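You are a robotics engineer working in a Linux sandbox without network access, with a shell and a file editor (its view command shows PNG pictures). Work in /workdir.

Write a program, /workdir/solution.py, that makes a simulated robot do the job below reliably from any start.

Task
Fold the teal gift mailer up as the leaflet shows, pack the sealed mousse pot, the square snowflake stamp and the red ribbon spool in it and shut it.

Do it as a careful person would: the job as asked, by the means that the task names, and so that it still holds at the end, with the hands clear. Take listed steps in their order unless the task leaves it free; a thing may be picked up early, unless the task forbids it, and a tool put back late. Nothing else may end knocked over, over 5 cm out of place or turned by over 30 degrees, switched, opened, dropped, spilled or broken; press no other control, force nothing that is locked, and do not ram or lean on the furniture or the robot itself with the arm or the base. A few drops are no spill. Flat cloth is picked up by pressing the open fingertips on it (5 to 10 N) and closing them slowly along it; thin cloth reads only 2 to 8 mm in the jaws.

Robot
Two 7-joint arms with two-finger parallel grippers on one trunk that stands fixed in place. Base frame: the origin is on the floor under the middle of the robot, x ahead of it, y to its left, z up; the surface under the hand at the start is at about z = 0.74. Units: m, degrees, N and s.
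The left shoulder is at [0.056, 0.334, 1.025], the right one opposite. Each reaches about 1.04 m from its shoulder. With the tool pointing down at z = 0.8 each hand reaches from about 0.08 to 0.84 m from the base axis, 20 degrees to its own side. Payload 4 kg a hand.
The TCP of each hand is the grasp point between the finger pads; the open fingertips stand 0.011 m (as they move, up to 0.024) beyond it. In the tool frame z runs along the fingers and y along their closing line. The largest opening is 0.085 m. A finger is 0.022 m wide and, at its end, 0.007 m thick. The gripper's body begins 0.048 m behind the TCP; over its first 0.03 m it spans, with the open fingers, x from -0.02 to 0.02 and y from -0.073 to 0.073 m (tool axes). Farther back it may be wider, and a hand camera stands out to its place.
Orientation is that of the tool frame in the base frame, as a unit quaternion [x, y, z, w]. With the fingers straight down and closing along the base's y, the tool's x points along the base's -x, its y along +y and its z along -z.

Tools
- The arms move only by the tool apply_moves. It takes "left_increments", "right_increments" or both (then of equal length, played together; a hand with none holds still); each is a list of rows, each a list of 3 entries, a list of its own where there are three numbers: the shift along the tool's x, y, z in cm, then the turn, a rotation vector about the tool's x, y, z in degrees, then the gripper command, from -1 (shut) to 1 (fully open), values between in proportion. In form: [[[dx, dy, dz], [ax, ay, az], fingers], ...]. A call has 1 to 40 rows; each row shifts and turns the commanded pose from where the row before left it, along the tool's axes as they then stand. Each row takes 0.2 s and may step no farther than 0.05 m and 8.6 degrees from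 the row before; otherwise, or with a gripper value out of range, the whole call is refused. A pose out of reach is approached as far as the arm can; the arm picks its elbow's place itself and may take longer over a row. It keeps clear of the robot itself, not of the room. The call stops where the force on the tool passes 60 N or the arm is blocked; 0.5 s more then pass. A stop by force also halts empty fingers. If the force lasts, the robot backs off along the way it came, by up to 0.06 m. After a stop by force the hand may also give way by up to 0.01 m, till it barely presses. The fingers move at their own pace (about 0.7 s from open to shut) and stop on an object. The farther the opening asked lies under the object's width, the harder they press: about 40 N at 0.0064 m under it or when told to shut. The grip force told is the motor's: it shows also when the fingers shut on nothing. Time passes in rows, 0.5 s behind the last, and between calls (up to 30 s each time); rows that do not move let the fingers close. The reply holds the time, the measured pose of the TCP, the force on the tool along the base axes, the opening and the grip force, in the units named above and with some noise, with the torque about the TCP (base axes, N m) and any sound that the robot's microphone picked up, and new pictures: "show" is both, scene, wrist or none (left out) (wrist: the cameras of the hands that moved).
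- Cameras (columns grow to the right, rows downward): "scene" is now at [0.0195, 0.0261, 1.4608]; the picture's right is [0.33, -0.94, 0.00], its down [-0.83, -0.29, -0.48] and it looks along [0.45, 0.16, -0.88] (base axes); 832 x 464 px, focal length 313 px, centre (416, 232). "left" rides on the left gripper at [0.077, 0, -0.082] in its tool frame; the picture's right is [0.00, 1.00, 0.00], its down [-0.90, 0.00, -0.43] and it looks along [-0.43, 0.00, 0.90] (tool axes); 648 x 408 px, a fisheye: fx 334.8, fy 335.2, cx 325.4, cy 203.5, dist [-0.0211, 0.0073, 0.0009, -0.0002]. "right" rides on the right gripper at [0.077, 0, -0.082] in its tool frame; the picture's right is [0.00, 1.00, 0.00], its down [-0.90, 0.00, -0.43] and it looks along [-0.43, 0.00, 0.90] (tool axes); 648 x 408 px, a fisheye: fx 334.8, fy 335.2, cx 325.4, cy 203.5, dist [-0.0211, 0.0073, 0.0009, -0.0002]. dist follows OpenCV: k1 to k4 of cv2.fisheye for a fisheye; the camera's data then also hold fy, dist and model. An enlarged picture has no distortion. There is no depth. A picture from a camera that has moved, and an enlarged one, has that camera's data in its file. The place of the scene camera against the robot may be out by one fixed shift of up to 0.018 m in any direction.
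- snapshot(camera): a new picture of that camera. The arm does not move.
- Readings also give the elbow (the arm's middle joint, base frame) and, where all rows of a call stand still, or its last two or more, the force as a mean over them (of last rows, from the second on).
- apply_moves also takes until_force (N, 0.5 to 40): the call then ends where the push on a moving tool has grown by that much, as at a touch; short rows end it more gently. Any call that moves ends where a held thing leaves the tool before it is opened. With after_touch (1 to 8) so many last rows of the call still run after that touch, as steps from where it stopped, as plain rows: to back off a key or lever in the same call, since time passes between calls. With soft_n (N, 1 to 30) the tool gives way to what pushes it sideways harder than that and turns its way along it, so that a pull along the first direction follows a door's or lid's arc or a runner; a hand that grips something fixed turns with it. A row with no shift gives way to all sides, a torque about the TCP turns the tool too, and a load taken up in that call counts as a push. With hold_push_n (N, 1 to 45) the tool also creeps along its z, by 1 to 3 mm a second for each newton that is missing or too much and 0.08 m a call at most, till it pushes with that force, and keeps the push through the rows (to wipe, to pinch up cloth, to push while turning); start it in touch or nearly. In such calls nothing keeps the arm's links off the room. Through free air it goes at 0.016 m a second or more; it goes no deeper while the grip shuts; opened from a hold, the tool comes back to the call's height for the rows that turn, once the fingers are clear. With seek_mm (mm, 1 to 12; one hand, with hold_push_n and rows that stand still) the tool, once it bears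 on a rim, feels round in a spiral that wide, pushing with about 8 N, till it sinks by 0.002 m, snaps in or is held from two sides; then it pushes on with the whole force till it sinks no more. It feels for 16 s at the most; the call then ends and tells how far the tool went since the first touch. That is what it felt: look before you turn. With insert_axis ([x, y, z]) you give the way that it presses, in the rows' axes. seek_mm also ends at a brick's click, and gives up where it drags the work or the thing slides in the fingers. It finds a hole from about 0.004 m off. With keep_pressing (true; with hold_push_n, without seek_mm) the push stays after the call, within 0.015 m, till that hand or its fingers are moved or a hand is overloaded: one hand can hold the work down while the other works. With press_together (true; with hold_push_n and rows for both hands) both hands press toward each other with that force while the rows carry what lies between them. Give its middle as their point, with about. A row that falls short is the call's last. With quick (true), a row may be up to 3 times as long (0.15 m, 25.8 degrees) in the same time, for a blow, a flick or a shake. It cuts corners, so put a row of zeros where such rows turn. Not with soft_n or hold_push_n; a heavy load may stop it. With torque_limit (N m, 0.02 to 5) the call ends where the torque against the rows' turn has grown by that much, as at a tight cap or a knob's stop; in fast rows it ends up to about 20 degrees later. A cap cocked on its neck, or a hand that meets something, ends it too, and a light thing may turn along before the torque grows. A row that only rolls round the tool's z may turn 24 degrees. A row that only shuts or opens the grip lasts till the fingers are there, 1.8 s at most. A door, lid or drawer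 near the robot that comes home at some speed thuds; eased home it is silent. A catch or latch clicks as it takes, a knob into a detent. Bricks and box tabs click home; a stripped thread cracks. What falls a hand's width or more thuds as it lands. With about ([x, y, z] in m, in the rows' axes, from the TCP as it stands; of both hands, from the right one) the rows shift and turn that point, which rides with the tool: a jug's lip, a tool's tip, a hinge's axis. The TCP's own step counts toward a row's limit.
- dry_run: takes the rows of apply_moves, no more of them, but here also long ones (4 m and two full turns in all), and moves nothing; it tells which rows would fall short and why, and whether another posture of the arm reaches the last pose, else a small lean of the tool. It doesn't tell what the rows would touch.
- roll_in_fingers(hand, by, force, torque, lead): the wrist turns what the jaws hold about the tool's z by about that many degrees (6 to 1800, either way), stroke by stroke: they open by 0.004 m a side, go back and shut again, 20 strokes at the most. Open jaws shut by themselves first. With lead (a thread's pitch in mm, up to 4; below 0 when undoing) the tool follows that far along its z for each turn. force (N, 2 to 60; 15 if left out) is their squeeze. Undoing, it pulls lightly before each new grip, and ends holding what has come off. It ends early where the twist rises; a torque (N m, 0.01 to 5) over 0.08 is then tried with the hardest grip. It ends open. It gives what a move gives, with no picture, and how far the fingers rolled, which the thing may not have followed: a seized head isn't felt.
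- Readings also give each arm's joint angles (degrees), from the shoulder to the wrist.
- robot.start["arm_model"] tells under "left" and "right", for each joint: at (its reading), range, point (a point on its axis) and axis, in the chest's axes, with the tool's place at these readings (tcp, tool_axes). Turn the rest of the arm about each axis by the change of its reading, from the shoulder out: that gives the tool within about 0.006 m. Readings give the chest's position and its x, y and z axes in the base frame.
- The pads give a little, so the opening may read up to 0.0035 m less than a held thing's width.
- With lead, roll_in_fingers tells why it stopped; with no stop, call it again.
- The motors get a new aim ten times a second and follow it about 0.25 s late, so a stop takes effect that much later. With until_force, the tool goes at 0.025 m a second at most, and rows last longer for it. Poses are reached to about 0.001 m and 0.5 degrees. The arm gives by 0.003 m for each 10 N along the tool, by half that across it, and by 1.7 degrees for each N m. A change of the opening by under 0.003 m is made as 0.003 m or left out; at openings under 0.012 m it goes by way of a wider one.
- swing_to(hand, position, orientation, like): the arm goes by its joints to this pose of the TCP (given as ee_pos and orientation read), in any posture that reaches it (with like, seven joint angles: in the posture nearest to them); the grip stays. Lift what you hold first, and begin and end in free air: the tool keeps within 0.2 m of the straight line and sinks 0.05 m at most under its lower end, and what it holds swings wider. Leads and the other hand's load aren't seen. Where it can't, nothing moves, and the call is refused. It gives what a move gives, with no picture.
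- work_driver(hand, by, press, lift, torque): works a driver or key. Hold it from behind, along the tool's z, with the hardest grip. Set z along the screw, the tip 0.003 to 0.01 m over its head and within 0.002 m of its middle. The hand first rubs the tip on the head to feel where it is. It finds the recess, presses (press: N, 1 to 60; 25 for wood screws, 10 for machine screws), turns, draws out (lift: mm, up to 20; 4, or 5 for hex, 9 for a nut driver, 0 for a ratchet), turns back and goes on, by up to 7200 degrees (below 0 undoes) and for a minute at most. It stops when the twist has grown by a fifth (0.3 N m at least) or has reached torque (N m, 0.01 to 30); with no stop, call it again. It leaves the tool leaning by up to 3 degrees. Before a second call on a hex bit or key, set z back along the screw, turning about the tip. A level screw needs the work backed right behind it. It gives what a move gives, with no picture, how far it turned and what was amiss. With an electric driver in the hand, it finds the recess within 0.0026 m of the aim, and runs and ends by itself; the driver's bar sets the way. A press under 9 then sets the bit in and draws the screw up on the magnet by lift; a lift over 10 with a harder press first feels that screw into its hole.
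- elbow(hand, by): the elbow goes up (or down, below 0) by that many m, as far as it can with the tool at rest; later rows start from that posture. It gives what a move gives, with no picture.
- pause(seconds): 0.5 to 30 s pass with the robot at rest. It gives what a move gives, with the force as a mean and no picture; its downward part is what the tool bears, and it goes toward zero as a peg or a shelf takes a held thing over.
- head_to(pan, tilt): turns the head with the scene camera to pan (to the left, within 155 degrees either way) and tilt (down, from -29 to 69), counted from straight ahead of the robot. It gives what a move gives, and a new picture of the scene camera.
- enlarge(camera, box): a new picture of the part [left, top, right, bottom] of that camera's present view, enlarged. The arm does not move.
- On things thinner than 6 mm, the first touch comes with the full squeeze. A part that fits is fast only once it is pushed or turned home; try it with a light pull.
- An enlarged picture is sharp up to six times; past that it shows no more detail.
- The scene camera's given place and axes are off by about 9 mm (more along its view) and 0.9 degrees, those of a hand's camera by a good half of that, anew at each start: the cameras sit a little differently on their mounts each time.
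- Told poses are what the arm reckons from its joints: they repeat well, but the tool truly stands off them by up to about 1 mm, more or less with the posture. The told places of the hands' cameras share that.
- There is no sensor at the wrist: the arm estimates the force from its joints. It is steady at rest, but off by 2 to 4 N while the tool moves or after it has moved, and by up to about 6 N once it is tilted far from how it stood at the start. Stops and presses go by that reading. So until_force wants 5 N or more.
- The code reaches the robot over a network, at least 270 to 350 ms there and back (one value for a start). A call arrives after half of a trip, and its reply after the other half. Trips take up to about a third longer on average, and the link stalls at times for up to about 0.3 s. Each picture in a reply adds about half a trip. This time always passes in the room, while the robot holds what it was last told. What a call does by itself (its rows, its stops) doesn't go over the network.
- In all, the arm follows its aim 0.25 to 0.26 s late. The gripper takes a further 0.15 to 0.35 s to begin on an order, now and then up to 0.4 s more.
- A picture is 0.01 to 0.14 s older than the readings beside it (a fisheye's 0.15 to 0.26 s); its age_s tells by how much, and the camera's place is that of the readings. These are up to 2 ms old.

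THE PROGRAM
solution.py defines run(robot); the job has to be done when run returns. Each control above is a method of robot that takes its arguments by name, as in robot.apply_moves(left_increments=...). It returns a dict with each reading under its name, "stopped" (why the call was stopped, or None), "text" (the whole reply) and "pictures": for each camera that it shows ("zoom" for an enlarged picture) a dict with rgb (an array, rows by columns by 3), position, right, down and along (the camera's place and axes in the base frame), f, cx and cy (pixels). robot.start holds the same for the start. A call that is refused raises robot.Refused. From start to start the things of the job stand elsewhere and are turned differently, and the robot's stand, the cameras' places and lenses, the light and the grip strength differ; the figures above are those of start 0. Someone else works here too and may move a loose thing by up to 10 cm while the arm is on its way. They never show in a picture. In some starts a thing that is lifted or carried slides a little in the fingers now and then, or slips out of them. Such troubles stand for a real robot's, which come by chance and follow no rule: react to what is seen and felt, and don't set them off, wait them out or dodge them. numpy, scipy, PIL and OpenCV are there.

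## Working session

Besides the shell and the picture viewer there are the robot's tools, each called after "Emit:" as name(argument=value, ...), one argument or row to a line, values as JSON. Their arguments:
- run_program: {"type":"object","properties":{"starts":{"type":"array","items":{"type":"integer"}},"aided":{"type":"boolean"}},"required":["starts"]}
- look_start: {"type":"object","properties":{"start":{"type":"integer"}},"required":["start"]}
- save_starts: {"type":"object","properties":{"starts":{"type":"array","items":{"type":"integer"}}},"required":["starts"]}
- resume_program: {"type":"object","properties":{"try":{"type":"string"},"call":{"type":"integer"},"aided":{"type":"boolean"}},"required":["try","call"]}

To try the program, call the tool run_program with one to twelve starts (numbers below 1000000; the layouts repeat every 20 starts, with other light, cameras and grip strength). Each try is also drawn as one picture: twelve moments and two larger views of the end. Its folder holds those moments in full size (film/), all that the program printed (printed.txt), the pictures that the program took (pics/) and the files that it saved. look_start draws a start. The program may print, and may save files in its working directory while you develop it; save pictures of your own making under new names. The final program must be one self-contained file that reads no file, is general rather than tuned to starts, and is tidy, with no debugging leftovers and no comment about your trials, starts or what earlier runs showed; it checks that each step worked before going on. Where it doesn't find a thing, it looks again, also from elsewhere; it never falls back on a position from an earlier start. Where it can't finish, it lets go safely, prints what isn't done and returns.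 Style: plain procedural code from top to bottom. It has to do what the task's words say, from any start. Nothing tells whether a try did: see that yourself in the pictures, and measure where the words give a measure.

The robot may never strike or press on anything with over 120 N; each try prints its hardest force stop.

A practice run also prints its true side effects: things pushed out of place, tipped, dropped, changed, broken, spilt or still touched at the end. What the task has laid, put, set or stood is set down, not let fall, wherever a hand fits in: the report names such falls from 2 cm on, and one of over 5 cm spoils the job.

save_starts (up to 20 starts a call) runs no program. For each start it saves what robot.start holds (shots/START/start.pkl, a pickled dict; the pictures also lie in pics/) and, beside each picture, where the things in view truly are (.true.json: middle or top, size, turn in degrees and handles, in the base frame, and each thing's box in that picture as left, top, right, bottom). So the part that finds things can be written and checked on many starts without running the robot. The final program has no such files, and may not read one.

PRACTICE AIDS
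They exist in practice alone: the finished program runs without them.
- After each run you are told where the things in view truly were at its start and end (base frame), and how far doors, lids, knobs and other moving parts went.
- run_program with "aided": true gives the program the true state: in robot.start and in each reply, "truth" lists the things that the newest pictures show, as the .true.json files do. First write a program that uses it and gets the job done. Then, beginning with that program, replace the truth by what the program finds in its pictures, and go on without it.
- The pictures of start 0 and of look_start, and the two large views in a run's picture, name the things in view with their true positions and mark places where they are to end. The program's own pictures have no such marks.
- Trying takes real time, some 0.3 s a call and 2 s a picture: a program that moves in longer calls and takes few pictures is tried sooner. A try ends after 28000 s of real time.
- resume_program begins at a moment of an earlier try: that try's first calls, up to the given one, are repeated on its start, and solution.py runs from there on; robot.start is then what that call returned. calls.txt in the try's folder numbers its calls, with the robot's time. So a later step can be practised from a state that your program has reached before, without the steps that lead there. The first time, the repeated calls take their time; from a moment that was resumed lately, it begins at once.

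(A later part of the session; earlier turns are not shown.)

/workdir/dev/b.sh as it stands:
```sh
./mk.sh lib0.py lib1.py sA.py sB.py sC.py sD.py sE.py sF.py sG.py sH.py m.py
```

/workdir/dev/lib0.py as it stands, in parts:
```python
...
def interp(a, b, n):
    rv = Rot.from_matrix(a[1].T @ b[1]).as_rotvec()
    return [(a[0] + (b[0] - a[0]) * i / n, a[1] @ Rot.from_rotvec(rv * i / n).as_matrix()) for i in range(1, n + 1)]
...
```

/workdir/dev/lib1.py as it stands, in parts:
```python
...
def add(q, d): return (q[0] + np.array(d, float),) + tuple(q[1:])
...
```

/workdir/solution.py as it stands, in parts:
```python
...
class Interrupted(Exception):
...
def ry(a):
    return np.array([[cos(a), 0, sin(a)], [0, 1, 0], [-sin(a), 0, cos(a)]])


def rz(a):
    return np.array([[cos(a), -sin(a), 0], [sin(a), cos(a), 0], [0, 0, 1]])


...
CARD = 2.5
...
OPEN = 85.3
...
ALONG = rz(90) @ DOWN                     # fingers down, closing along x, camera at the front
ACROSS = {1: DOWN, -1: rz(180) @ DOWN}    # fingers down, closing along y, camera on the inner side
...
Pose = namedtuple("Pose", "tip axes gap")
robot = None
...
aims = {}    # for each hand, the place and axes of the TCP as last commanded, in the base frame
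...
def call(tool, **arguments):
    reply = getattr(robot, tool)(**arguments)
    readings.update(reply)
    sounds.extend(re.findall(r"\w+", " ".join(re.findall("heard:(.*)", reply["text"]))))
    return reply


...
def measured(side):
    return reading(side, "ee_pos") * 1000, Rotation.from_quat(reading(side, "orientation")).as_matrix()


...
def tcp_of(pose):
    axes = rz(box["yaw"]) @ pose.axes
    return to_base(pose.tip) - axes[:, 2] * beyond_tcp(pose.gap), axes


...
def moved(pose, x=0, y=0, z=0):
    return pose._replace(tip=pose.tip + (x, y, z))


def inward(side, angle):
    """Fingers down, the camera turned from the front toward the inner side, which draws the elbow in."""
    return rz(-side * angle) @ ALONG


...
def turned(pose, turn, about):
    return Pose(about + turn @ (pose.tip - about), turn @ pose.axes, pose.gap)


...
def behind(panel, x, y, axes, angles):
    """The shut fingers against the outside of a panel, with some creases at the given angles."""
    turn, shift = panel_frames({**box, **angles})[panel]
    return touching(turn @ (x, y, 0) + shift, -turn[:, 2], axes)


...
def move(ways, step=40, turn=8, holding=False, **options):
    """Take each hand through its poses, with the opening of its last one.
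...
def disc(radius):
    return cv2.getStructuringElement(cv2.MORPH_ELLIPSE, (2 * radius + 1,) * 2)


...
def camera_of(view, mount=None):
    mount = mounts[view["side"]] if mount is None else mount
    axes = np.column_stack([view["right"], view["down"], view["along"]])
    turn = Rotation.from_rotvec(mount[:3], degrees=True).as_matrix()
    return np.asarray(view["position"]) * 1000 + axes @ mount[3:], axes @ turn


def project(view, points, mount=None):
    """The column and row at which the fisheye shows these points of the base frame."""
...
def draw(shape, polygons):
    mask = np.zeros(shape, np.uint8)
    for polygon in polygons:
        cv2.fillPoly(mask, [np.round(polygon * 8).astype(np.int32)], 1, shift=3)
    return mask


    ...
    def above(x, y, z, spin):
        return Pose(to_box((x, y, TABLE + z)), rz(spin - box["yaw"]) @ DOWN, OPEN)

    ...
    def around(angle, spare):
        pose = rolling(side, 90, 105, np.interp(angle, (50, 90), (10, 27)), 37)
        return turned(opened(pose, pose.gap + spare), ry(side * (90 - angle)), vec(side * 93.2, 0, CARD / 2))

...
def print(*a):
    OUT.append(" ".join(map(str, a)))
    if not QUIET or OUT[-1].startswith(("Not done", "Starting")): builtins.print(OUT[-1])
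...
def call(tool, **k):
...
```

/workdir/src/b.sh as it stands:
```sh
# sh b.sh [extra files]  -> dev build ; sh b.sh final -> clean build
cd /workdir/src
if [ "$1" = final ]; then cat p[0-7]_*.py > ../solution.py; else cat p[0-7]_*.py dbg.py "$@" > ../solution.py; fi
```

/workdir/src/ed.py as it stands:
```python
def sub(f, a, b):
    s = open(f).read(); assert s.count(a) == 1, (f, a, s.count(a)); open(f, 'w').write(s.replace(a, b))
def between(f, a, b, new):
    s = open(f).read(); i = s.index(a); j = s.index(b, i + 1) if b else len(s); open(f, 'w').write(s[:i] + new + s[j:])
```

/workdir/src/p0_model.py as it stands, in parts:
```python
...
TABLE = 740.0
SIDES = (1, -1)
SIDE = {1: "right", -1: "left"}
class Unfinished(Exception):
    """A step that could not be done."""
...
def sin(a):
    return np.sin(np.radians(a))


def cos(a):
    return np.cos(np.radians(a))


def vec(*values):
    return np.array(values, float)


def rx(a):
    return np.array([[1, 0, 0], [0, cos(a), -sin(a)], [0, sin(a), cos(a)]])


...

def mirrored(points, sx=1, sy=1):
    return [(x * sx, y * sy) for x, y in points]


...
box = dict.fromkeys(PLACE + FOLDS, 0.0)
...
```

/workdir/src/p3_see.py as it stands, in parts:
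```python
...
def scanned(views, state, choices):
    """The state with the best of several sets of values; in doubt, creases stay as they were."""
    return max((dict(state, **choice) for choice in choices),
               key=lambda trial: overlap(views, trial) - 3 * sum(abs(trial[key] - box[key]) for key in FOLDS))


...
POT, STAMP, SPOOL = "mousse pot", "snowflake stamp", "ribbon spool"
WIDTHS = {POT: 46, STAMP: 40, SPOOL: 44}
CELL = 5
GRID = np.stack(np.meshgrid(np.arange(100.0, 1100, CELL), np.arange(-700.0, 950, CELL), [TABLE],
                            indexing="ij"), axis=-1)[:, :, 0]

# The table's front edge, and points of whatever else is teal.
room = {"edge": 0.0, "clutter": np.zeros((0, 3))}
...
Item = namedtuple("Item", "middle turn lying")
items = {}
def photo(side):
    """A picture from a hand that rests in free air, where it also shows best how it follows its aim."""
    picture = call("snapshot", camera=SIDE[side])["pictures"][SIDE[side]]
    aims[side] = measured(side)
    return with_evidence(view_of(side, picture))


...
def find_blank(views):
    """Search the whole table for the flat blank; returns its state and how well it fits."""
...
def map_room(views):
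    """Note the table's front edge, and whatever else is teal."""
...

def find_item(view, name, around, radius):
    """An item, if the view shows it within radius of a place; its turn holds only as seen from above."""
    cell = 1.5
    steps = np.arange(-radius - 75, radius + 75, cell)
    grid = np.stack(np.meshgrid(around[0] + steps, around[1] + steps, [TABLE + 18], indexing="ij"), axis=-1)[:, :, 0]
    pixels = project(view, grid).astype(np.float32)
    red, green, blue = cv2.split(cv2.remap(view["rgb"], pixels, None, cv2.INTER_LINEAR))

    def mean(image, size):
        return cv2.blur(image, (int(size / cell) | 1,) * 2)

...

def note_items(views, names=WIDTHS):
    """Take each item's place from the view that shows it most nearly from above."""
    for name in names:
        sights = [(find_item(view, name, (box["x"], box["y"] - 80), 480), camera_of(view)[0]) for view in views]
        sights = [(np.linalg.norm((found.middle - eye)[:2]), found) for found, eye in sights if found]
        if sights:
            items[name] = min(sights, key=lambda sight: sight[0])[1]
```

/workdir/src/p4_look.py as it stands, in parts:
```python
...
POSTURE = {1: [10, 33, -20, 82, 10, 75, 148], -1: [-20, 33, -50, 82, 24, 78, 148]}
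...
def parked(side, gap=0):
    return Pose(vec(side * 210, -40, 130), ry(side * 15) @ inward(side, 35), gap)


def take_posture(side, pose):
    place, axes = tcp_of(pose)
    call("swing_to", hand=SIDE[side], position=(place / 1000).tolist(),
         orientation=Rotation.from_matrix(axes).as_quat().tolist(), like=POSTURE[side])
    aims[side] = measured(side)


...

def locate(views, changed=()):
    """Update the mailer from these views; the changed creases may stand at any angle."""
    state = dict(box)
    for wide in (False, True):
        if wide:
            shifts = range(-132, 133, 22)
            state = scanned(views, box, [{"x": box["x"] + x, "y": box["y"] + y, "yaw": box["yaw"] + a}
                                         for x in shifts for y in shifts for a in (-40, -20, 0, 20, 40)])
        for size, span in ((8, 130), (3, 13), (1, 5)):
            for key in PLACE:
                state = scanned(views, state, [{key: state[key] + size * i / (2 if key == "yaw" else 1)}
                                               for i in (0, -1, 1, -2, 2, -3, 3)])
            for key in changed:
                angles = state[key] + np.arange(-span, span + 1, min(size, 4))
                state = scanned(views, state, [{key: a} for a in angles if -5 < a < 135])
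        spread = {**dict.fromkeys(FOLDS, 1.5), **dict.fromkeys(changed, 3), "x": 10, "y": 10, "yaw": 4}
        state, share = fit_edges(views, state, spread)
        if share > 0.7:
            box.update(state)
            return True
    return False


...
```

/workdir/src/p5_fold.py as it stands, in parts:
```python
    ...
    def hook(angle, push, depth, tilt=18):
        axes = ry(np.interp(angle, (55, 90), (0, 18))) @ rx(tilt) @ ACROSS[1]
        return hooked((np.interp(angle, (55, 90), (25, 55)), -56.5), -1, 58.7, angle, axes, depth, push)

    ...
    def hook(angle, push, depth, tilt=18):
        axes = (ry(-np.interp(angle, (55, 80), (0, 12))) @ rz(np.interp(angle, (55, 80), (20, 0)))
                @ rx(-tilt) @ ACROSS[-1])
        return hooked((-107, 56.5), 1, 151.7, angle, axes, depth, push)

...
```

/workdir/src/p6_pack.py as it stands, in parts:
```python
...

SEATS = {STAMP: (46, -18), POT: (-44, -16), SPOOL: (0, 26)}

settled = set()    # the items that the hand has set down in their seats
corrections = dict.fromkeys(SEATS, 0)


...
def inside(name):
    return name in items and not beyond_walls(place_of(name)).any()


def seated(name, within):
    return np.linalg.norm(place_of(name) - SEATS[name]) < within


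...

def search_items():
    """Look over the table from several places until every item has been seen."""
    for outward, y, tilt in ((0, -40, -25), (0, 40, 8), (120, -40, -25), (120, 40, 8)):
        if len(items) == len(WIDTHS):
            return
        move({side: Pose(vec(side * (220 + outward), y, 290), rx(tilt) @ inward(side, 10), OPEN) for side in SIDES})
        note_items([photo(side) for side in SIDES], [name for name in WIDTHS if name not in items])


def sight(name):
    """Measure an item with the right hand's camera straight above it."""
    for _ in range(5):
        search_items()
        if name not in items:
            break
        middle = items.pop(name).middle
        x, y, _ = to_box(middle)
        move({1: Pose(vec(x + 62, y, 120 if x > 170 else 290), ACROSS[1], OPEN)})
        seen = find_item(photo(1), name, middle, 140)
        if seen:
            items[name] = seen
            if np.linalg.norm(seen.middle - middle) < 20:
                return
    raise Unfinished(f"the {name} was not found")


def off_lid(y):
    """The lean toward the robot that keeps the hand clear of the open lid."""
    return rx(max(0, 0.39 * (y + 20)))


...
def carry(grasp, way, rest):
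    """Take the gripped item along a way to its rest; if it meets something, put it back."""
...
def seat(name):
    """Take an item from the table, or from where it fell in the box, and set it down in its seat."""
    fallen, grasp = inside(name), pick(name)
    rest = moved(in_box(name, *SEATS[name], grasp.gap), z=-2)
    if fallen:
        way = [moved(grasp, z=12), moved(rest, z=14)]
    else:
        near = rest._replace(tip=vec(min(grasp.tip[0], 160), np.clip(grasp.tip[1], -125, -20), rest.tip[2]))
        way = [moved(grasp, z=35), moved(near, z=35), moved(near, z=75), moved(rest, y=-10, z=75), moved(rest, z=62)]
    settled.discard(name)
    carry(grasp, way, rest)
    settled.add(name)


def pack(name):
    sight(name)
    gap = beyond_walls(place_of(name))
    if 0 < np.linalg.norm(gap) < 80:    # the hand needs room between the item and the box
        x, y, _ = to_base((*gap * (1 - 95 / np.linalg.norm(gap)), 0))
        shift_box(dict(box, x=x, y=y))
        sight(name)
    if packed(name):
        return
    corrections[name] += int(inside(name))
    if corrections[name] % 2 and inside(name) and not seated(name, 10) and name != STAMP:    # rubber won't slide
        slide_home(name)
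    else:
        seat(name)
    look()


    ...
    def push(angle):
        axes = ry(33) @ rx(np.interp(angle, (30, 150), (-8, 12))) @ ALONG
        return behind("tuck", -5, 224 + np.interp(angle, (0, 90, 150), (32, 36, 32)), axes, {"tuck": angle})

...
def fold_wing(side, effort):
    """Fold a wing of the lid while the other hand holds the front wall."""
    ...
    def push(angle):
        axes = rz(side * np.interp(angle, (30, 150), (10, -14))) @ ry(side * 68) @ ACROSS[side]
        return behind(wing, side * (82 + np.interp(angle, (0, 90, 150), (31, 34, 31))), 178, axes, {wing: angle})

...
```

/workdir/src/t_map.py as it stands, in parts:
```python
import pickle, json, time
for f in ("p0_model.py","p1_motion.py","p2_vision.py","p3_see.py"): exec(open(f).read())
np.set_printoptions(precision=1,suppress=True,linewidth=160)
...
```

View /tmp/m.png

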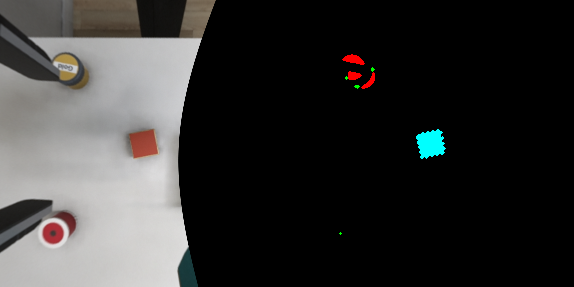

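```bash
cd /workdir/runs; for s in 1 4 5 6 9 10 18; do grep "fold_tuck\|fold_wing\|shut_lid" 058_start$s/out.txt | sed 's/\[[0-9]* t[0-9]*\] //; s/err\[[^]]*\]//; s/ [xy]=[0-9]*//g; s/ yaw=-[0-9]*//; s/[LR][tio][+=-][0-9]*//g; s/[LR][bf]e[+=-][0-9]*//g; s/fold_//' | tr -s ' ' | tr '\n' ';'; echo; done; grep -h "el-" 058_start*/out.txt | sed 's/.*\] \([a-z_]*\) .*el-/\1 /' | sort -k2 -n -r | head -8 | tr '\n' ';'; echo; for s in 1 4 5 6 9 10 18 3; do grep -o "\] [a-z_]* " 058_start$s/out.txt | cut -c3-9 | uniq -c | awk '{printf "%s%s ", $2, ($1>1?"*"$1:"")}'; echo " press:" $(grep -c "^press_tabs" 058_start$s/trace.txt) $(grep "^press_tabs" 058_start$s/trace.txt | grep -o "F\[[^]]*\]" | awk '{gsub(/]/,""); print $NF}' | sort -n | tail -1); done
```

```text
tuck T=78 T+5 ;wing Rw=87 el-405;wing Lw=90 ;shut_lid Rw=89 el-449;
tuck T=79 ;wing Rw=87 ;wing Lw=90 ;shut_lid Rw=89 el-456;
tuck T=79 ;wing Rw=86 Rw+5 ;wing Lw=88 Lw+4 Rw+5 ;shut_lid Rw=89 el-453;
tuck T=77 el-405;wing Rw=87 ;wing Lw=90 ;shut_lid el-459;
tuck T=78 ;wing Rw=88 el-410;wing Lw=88 ;shut_lid el-434;
tuck T=80 el-413;wing Rw=88 Rw+5 el-401;wing Lw=90 Rw+4 ;shut_lid Rw+4 el-465;
tuck T=79 el-401;wing Rw=87 ;wing Lw=90 Lw+5 ;shut_lid Rw=89 Lw+5 el-470;
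shut_lid 470;shut_lid 465;shut_lid 459;shut_lid 456;shut_lid 453;fold_side 453;shut_lid 449;fold_side 449;
blank drag_bl  drag_bl  calibra *2 raise_f  raise_b  shift_b  fold_ea  fold_ea  stand_w  fold_si*2 *2 carry *2 carry *2 carry fold_tu fold_wi*2 shut_li  press: 21 30
blank drag_bl  drag_bl  drag_bl  drag_bl  calibra *2 raise_f  shift_b  raise_b  shift_b  fold_ea  fold_ea  stand_w fold_si*2 *2 carry *2 until *2 carry *2 carry fold_tu fold_wi*2 shut_li  press: 20 29
blank drag_bl  drag_bl  calibra *2 raise_f  shift_b  raise_b  shift_b  fold_ea  fold_ea  stand_w  fold_si*2 carry *2 carry *2 carry fold_tu fold_wi*2 shut_li  press: 27 47
blank drag_bl  drag_bl  calibra *2 raise_f  raise_b  shift_b  fold_ea  fold_ea stand_w fold_si*2 *3 carry *3 carry *3 carry  fold_tu  fold_wi  fold_wi  shut_li  press: 21 30
blank drag_bl  calibra *2 raise_f  shift_b  raise_b  shift_b  fold_ea  fold_ea  stand_w  fold_si  fold_si  shift_b *2 carry *3 until *3 until *3 carry *3 carry  fold_tu  fold_wi  fold_wi  shut_li   press: 17 27
blank drag_bl  drag_bl  calibra *2 raise_f  raise_b  shift_b  fold_ea  fold_ea  stand_w  fold_si*2 *2 carry *3 until *4 carry *3 carry  fold_tu fold_wi*2 shut_li  press: 21 36
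blank drag_bl  drag_bl  calibra *2 raise_f  shift_b  raise_b  shift_b  fold_ea  fold_ea  stand_w  fold_si*2  carry *2 carry *2 carry fold_tu fold_wi*2 shut_li  press: 22 44
blank drag_bl  drag_bl  drag_bl  calibra *2 raise_f  raise_b  shift_b  fold_ea  fold_ea  stand_w fold_si*2  fold_si *3 until  until   press: 30 44
```

```bash
cd /workdir/src; cat > /tmp/e5.py <<'EOF'
from ed import *
sub('p6_pack.py', 'SEATS = {STAMP: (46, -18), POT: (-44, -16), SPOOL: (0, 26)}', 'SEATS = {POT: (-44, -16), STAMP: (46, -18), SPOOL: (0, 26)}')
sub('p6_pack.py', 'corrections = dict.fromkeys(SEATS, 0)\n', 'corrections = dict.fromkeys(SEATS, 0)    # how often each was worked on where it lay in the box\n')
between('p6_pack.py', 'def search_items', 'def sight(', '''def search_items():
    """Look over the table and into the box from several places, until every item has been seen."""
    for x, y, tilt in ((220, -40, -25), (220, 40, 8), (20, 0, 0), (340, -40, -25), (340, 40, 8)):
        if len(items) == len(WIDTHS):
            return
        move({1: overhead(1, x, y, tilt), -1: overhead(-1, max(x, 220), y, tilt)})
        note_items([photo(side) for side in SIDES], [name for name in WIDTHS if name not in items])


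''')
sub('p6_pack.py', '''    settled.discard(name)
    carry(grasp, way, rest)
    settled.add(name)
''', '''    settled.discard(name)
    carry(grasp, way, rest)
    settled.add(name)
    del items[name]    # it counts as packed only once it has been seen there
''')
sub('p6_pack.py', '''        way = [moved(grasp, z=35), moved(near, z=35), moved(near, z=75), moved(rest, y=-10, z=75), moved(rest, z=62)]
''', '''        way = [moved(grasp, z=35), moved(near, z=35), moved(near, z=75),
               moved(rest, y=-10, z=75), moved(rest, z=62)]
''')
sub('p6_pack.py', '''    if corrections[name] % 2 and inside(name) and not seated(name, 10) and name != STAMP:    # rubber won't slide
''', '''    astray_in_box = inside(name) and not seated(name, 12)
    if astray_in_box and corrections[name] % 2 and name != STAMP:    # the stamp's rubber won't slide
''')
between('p4_look.py', 'def take_posture', 'def locate', '''def overhead(side, x, y, tilt=0):
    return Pose(vec(side * x, y, 290), rx(tilt) @ inward(side, 10), OPEN)


def take_posture(side, pose):
    place, axes = tcp_of(pose)
    with suppress(robot.Refused):
        call("swing_to", hand=SIDE[side], position=(place / 1000).tolist(),
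             orientation=Rotation.from_matrix(axes).as_quat().tolist(), like=POSTURE[side])
    aims[side] = measured(side)


def survey():
    """Find the blank, the items and the table's edge."""
    box.update(x=500, y=130, yaw=-90)    # until the blank is found, this frame only places the cameras
    for side in (-1, 1):
        take_posture(side, overhead(side, 220, 0))
    for x in (220, 350, 160):
        views = []
        for y, tilt in ((-60, -25), (40, 8)):
            move({side: overhead(side, x, y, tilt) for side in SIDES})
            views += [photo(side) for side in SIDES]
        state, share = find_blank(views)
        if share > 0.7:
            box.update(state)
            map_room(views)
            note_items(views)
            return
    raise Unfinished("the flat mailer was not found")


''')
between('p3_see.py', 'def find_item', 'def note_items', '''FINE = 1.5    # the cell size at which items are looked for


def local_mean(image, size):
    return cv2.blur(image, (int(size / FINE) | 1,) * 2)


def item_colours(rgb, on_table):
    """For each item, where a picture has its colours."""
    red, green, blue = cv2.split(rgb)
    warm = (red > 45) & (green > 0.72 * red) & (green < 0.96 * red)
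    deep = (red > 45) & (green < 0.6 * red)
    wood = warm & (blue >= 0.58 * red) & (blue < 0.86 * red)
    rubber = deep & (blue < 0.9 * green)
    masks = {POT: warm & (blue < 0.58 * red), STAMP: wood | rubber, SPOOL: deep & ~rubber}
    return {name: cv2.morphologyEx(np.float32(mask & on_table), cv2.MORPH_OPEN, disc(1))
            for name, mask in masks.items()}


def white_discs(light):
    """Discs of the spool's size that are lighter than all round them, as its underside is."""
    def ring(radius):
        shifts = [np.rint(vec(cos(a), sin(a)) * radius / FINE).astype(int) for a in range(0, 360, 30)]
        return np.array([np.roll(local_mean(light, 3), shift, (0, 1)) for shift in shifts])

    within, without = ring(19), ring(26)
    middles = (((within - without).min(axis=0) > 3) & (without.max(axis=0) > 0)
               & (within.min(axis=0) > 0.9 * light))
    return cv2.dilate(np.float32(middles), disc(12))


def find_item(view, name, around, radius):
    """An item, if the view shows it within radius of a place; its turn holds only as seen from above."""
    steps = np.arange(-radius - 75, radius + 75, FINE)
    grid = level_grid(around[0] + steps, around[1] + steps, 18)
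    rgb = cv2.remap(view["rgb"], project(view, grid).astype(np.float32), None, cv2.INTER_LINEAR)
    colours = item_colours(rgb, grid[..., 0] > room["edge"] + 15)
    own, others = colours[name], sum(colours.values()) - colours[name]
    if name == SPOOL and radius < 200 and local_mean(own, 44).max() < 0.28:
        own = np.maximum(own, white_discs(rgb[..., 2]))
    score = local_mean(own, 44) - 0.7 * local_mean(others, 44) - 1.2 * local_mean(own, 130)
    score[np.hypot(*np.meshgrid(steps, steps)) > radius] = 0
    if score.max() < 0.12:
        return None
    distance = np.linalg.norm(grid - grid[np.unravel_index(score.argmax(), score.shape)], axis=2)
    blob = (own + (name == STAMP) * colours[POT] > 0) & (distance < 42)
    parts = cv2.connectedComponents(cv2.dilate(blob.astype(np.uint8), disc(2)))[1]
    blob &= np.isin(parts, parts[blob & (own > 0) & (distance < 30)])
    hull = cv2.convexHull(np.argwhere(blob).astype(np.int32))[:, 0]
    shape = draw(blob.shape, [hull[:, ::-1]]) > 0
    if not 500 < shape.sum() * FINE ** 2 < 4000:
        return None
    _, (length, width), turn = cv2.minAreaRect(hull)
    lying = max(length, width) > 1.35 * min(length, width)
    return Item(grid[shape].mean(axis=0), turn + 90 * (width > length), lying)


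''')
sub('p3_see.py', '''GRID = np.stack(np.meshgrid(np.arange(100.0, 1100, CELL), np.arange(-700.0, 950, CELL), [TABLE],
                            indexing="ij"), axis=-1)[:, :, 0]
''', '''GRID = level_grid(np.arange(100.0, 1100, CELL), np.arange(-700.0, 950, CELL), 0)
''')
sub('p0_model.py', 'def mirrored(', '''def level_grid(xs, ys, height):
    return np.stack(np.meshgrid(xs, ys, [TABLE + height], indexing="ij"), axis=-1)[:, :, 0]


def mirrored(''')
sub('p3_see.py', 'FINE = 1.5    # the cell size at which items are looked for\n\n\n', '')
sub('p3_see.py', 'CELL = 5\n', 'CELL, FINE = 5, 1.5    # cell sizes for the map of the table and for finding items\n')
EOF
PYTHONPATH=.:$PYTHONPATH python3 /tmp/e5.py; sh b.sh final; python3 -m pyflakes ../solution.py 2>&1 | head; awk 'length>110 {print FILENAME":"FNR": "$0}' p[0-7]_*.py; wc -l ../solution.py
```

```text
python3.13: No module named pyflakes
p3_see.py:145:         sights = [(find_item(view, name, (box["x"], box["y"] - 80), 480), camera_of(view)[0]) for view in views]
p4_look.py:109:     nudged = scanned(views, box, [{key: box[key] + step} for key in PLACE for step in (-45, -slack, slack, 45)])
p5_fold.py:105:     move({1: [hook(angle, np.interp(angle, (30, 60), (6, 3)), 12) for angle in (14, 20, 25, 30, 35, 40)]}, step=6)
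p5_fold.py:106:     move({1: [hook(angle, np.interp(angle, (30, 60), (6, 3)), 12) for angle in (*range(50, 140, 10), 141)]}, step=10)
p5_fold.py:148:     return [parked(side), Pose(hold.tip + (0, -15, 90), ry(side * 17) @ rx(5) @ ALONG, 0), moved(hold, z=12)], hold
p6_pack.py:67:     return Pose(vec(x, y, 14 + WIDTHS[name] / 2 * abs(sin(tilt))), ry(tilt) @ off_lid(y) @ rz(spin) @ ALONG, gap)
p6_pack.py:83:         spare = [np.linalg.norm(fingers - place_of(other), axis=1).min() - 42 for other in items if other != name]
p6_pack.py:205:     grip = turned(Pose(vec(-64, 56.5, 103), ry(-65) @ ACROSS[-1], 30), rx(box["back"] - 90), vec(0, 56.5, CARD / 2))
p6_pack.py:212:     move({1: [*(push(angle) for angle in range(most - 15, 65, -15)), push(65), moved(push(65), 0, -20, 30)]}, step=15)
p6_pack.py:224:         return behind(wing, side * (82 + np.interp(angle, (0, 90, 150), (31, 34, 31))), 178, axes, {wing: angle})
p6_pack.py:234:     move({side: [*(push(angle) for angle in range(150, 59, -15)), moved(push(60), side * 50, 0, 20)]}, step=15)
p7_run.py:70:         until(lambda: box[f"{SIDE[side]} wing"] > 87, lambda effort: fold_wing(side, effort), "the wings", goal)
1417 ../solution.py
```

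```bash
cd /workdir/src; cat > /tmp/e6.py <<'EOF'
from ed import *
sub('p3_see.py', '''        sights = [(find_item(view, name, (box["x"], box["y"] - 80), 480), camera_of(view)[0]) for view in views]
''', '''        sights = [(find_item(view, name, around, 480), camera_of(view)[0]) for view in views]
''')
sub('p3_see.py', '''most nearly from above."""
''', '''most nearly from above."""
    around = (box["x"], box["y"] - 80)
''')
sub('p4_look.py', '''    nudged = scanned(views, box, [{key: box[key] + step} for key in PLACE for step in (-45, -slack, slack, 45)])
''', '''    nudged = scanned(views, box, [{key: box[key] + step}
                                  for key in PLACE for step in (-45, -slack, slack, 45)])
''')
sub('p5_fold.py', '''    move({1: [hook(angle, np.interp(angle, (30, 60), (6, 3)), 12) for angle in (14, 20, 25, 30, 35, 40)]}, step=6)
    move({1: [hook(angle, np.interp(angle, (30, 60), (6, 3)), 12) for angle in (*range(50, 140, 10), 141)]}, step=10)
''', '''    for angles, step in (((14, 20, 25, 30, 35, 40), 6), ((*range(50, 140, 10), 141), 10)):
        move({1: [hook(angle, np.interp(angle, (30, 60), (6, 3)), 12) for angle in angles]}, step=step)
''')
sub('p5_fold.py', '''    return [parked(side), Pose(hold.tip + (0, -15, 90), ry(side * 17) @ rx(5) @ ALONG, 0), moved(hold, z=12)], hold
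''', '''    above = Pose(hold.tip + (0, -15, 90), ry(side * 17) @ rx(5) @ ALONG, 0)
    return [parked(side), above, moved(hold, z=12)], hold
''')
sub('p6_pack.py', '''    return Pose(vec(x, y, 14 + WIDTHS[name] / 2 * abs(sin(tilt))), ry(tilt) @ off_lid(y) @ rz(spin) @ ALONG, gap)
''', '''    height = 14 + WIDTHS[name] / 2 * abs(sin(tilt))
    return Pose(vec(x, y, height), ry(tilt) @ off_lid(y) @ rz(spin) @ ALONG, gap)
''')
sub('p6_pack.py', '''axis=1).min() - 42 for other in items if other != name]''', '''axis=1).min() - 42
                 for other in items if other != name]''')
sub('p6_pack.py', '''    grip = turned(Pose(vec(-64, 56.5, 103), ry(-65) @ ACROSS[-1], 30), rx(box["back"] - 90), vec(0, 56.5, CARD / 2))
''', '''    upright = Pose(vec(-64, 56.5, 103), ry(-65) @ ACROSS[-1], 30)
    grip = turned(upright, rx(box["back"] - 90), vec(0, 56.5, CARD / 2))
''')
sub('p6_pack.py', '''-15)), push(65), moved(push(65), 0, -20, 30)]}''', '''-15)),
              push(65), moved(push(65), 0, -20, 30)]}''')
sub('p6_pack.py', '''        return behind(wing, side * (82 + np.interp(angle, (0, 90, 150), (31, 34, 31))), 178, axes, {wing: angle})
''', '''        reach = np.interp(angle, (0, 90, 150), (31, 34, 31))
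        return behind(wing, side * (82 + reach), 178, axes, {wing: angle})
''')
sub('p6_pack.py', '''range(150, 59, -15)), moved(push(60)''', '''range(150, 59, -15)),
                 moved(push(60)''')
sub('p7_run.py', '''> 87, lambda effort: fold_wing(side, effort), "the wings"''', '''> 87,
              lambda effort: fold_wing(side, effort), "the wings"''')
EOF
PYTHONPATH=.:$PYTHONPATH python3 /tmp/e6.py; sh b.sh final; cat > lint.py <<'EOF'
import ast, builtins, re, symtable
src = open("/workdir/solution.py").read(); tree = ast.parse(src); top = symtable.symtable(src, "s", "exec")
defined = {s.get_name() for s in top.get_symbols() if s.is_assigned() or s.is_imported() or s.is_namespace()}
def walk(t):
    for s in t.get_symbols():
        if s.is_global() and s.is_referenced() and s.get_name() not in defined and not hasattr(builtins, s.get_name()): print("undefined", s.get_name(), t.get_name())
        if t is not top and s.is_local() and not s.is_referenced() and not s.get_name().startswith(("_", ".")) and not any(s.get_name() in [x.get_name() for x in c.get_symbols()] for c in t.get_children()): print("unused local", s.get_name(), t.get_name())
        if t is not top and s.is_local() and s.get_name() in defined: print("shadows", s.get_name(), t.get_name())
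    for c in t.get_children(): walk(c)
walk(top)
print("unused", [n for n in defined if len(re.findall(rf"\b{n}\b", src)) < 2], "long", [i + 1 for i, l in enumerate(src.splitlines()) if len(l) > 110])
EOF
python3 lint.py
```

```text
shadows points mirrored
unused local sx mirrored
unused local sy mirrored
shadows x mirrored
shadows y mirrored
unused local fixed loose_creases
shadows side loose_creases
shadows name loose_creases
shadows name panel_frames
shadows x panel_frames
shadows y panel_frames
shadows points to_base
shadows points to_box
shadows points rim
shadows normals rim
shadows side reading
shadows name reading
shadows side measured
shadows side present
shadows place present
shadows x moved
shadows y moved
shadows side inward
shadows panel behind
shadows x behind
shadows y behind
unused local last subdivided
unused local share subdivided
shadows side subdivided
shadows side rows_for
shadows side astray
shadows side move
unused local i move
shadows side withdraw
shadows side view_of
shadows points project
shadows points on_panels
unused local frames on_panels
shadows name on_panels
shadows points silhouettes
unused local ends silhouettes
unused local placed silhouettes
shadows name silhouettes
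shadows points find_edges
shadows name find_edges
shadows normals find_edges
shadows inside find_edges
shadows calibrate fit_edges
shadows side genexpr
unused local trial misfit
unused local seats misfit
shadows points misfit
shadows side photo
unused local kind from_above
shadows points footprint
shadows name footprint
shadows x find_blank
shadows y find_blank
unused local on_table item_colours
shadows name item_colours
unused local radius ring
shadows name find_item
unused local around note_items
shadows name note_items
shadows sight lambda
shadows side lookout
shadows side parked
shadows side overhead
shadows x overhead
shadows y overhead
shadows side take_posture
shadows place take_posture
shadows side survey
unused local x survey
shadows x survey
unused local y survey
shadows y survey
unused local tilt survey
shadows x locate
shadows y locate
unused local offset look
shadows side look
shadows side calibrate
shadows y calibrate
unused local slack approach
shadows side approach
shadows y work_place
shadows x drag_blank
shadows y drag_blank
shadows side drag_blank
shadows side strain
unused local flap strain
shadows side genexpr
shadows x above
shadows y above
shadows side at_front
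shadows x pressing
shadows y pressing
shadows side steadying
shadows side fold_ears
shadows name fold_ears
shadows side under_flap
shadows side rolling
shadows name rolling
shadows y genexpr
shadows up genexpr
shadows side astride_side
shadows side hold_front
shadows side set_front_upright
shadows side raise_flap
shadows side raise_curled
shadows side roll_in
shadows side press_tabs
shadows side fold_side
shadows name fold_side
shadows name place_of
shadows name inside
shadows name seated
shadows name packed
shadows x search_items
shadows y search_items
shadows side search_items
shadows name search_items
shadows name sight
shadows x sight
shadows y sight
shadows y off_lid
shadows name in_box
shadows x in_box
shadows y in_box
shadows name best_grasp
shadows place best_grasp
shadows name pick
shadows name in_the_way
shadows name set_aside
shadows name slide_home
shadows place slide_home
shadows name seat
shadows name pack
shadows x pack
shadows y pack
shadows side fold_wing
shadows name until
shadows side ears_in
shadows side build_side
shadows name make_room
shadows side do_job
shadows name do_job
shadows side run
unused ['run'] long []
```

```bash
cd /workdir && wc -l solution.py && head -50 solution.py && ls
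```

```text
1427 solution.py
"""Fold the teal gift mailer, pack the pot, the stamp and the spool in it, and shut it.

Lengths are in mm and angles in degrees. The mailer's frame has its origin on the table under
the middle of the base, x to the right, y toward the lid and z up. A side is +1 (right) or -1
(left), for a hand as well as for a part of the mailer.
"""
import re
from collections import namedtuple
from contextlib import suppress

import cv2
import numpy as np
from scipy.ndimage import map_coordinates
from scipy.spatial.transform import Rotation

TABLE = 740.0
SIDES = (1, -1)
SIDE = {1: "right", -1: "left"}


class Unfinished(Exception):
    """A step that could not be done."""


class Interrupted(Exception):
    """A motion that was broken off; the step is tried anew after a fresh look."""


# ---------------------------------------------------------------- geometry

def sin(a):
    return np.sin(np.radians(a))


def cos(a):
    return np.cos(np.radians(a))


def vec(*values):
    return np.array(values, float)


def rx(a):
    return np.array([[1, 0, 0], [0, cos(a), -sin(a)], [0, sin(a), cos(a)]])


def ry(a):
    return np.array([[cos(a), 0, sin(a)], [0, 1, 0], [-sin(a), 0, cos(a)]])


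__pycache__
bak_src_1
bak_src_2
bak_src_3
dev
pics
runs
shots
solution.py
src
start0
```

```bash
cd /workdir/src && cat b.sh && sh b.sh final && cd .. && wc -l solution.py && python3 -c "import solution" && grep -n "truth\|CHEAT\|open(" solution.py | head
```

```text
# sh b.sh [extra files]  -> dev build ; sh b.sh final -> clean build
cd /workdir/src
if [ "$1" = final ]; then cat p[0-7]_*.py > ../solution.py; else cat p[0-7]_*.py dbg.py "$@" > ../solution.py; fi
1427 solution.py
```

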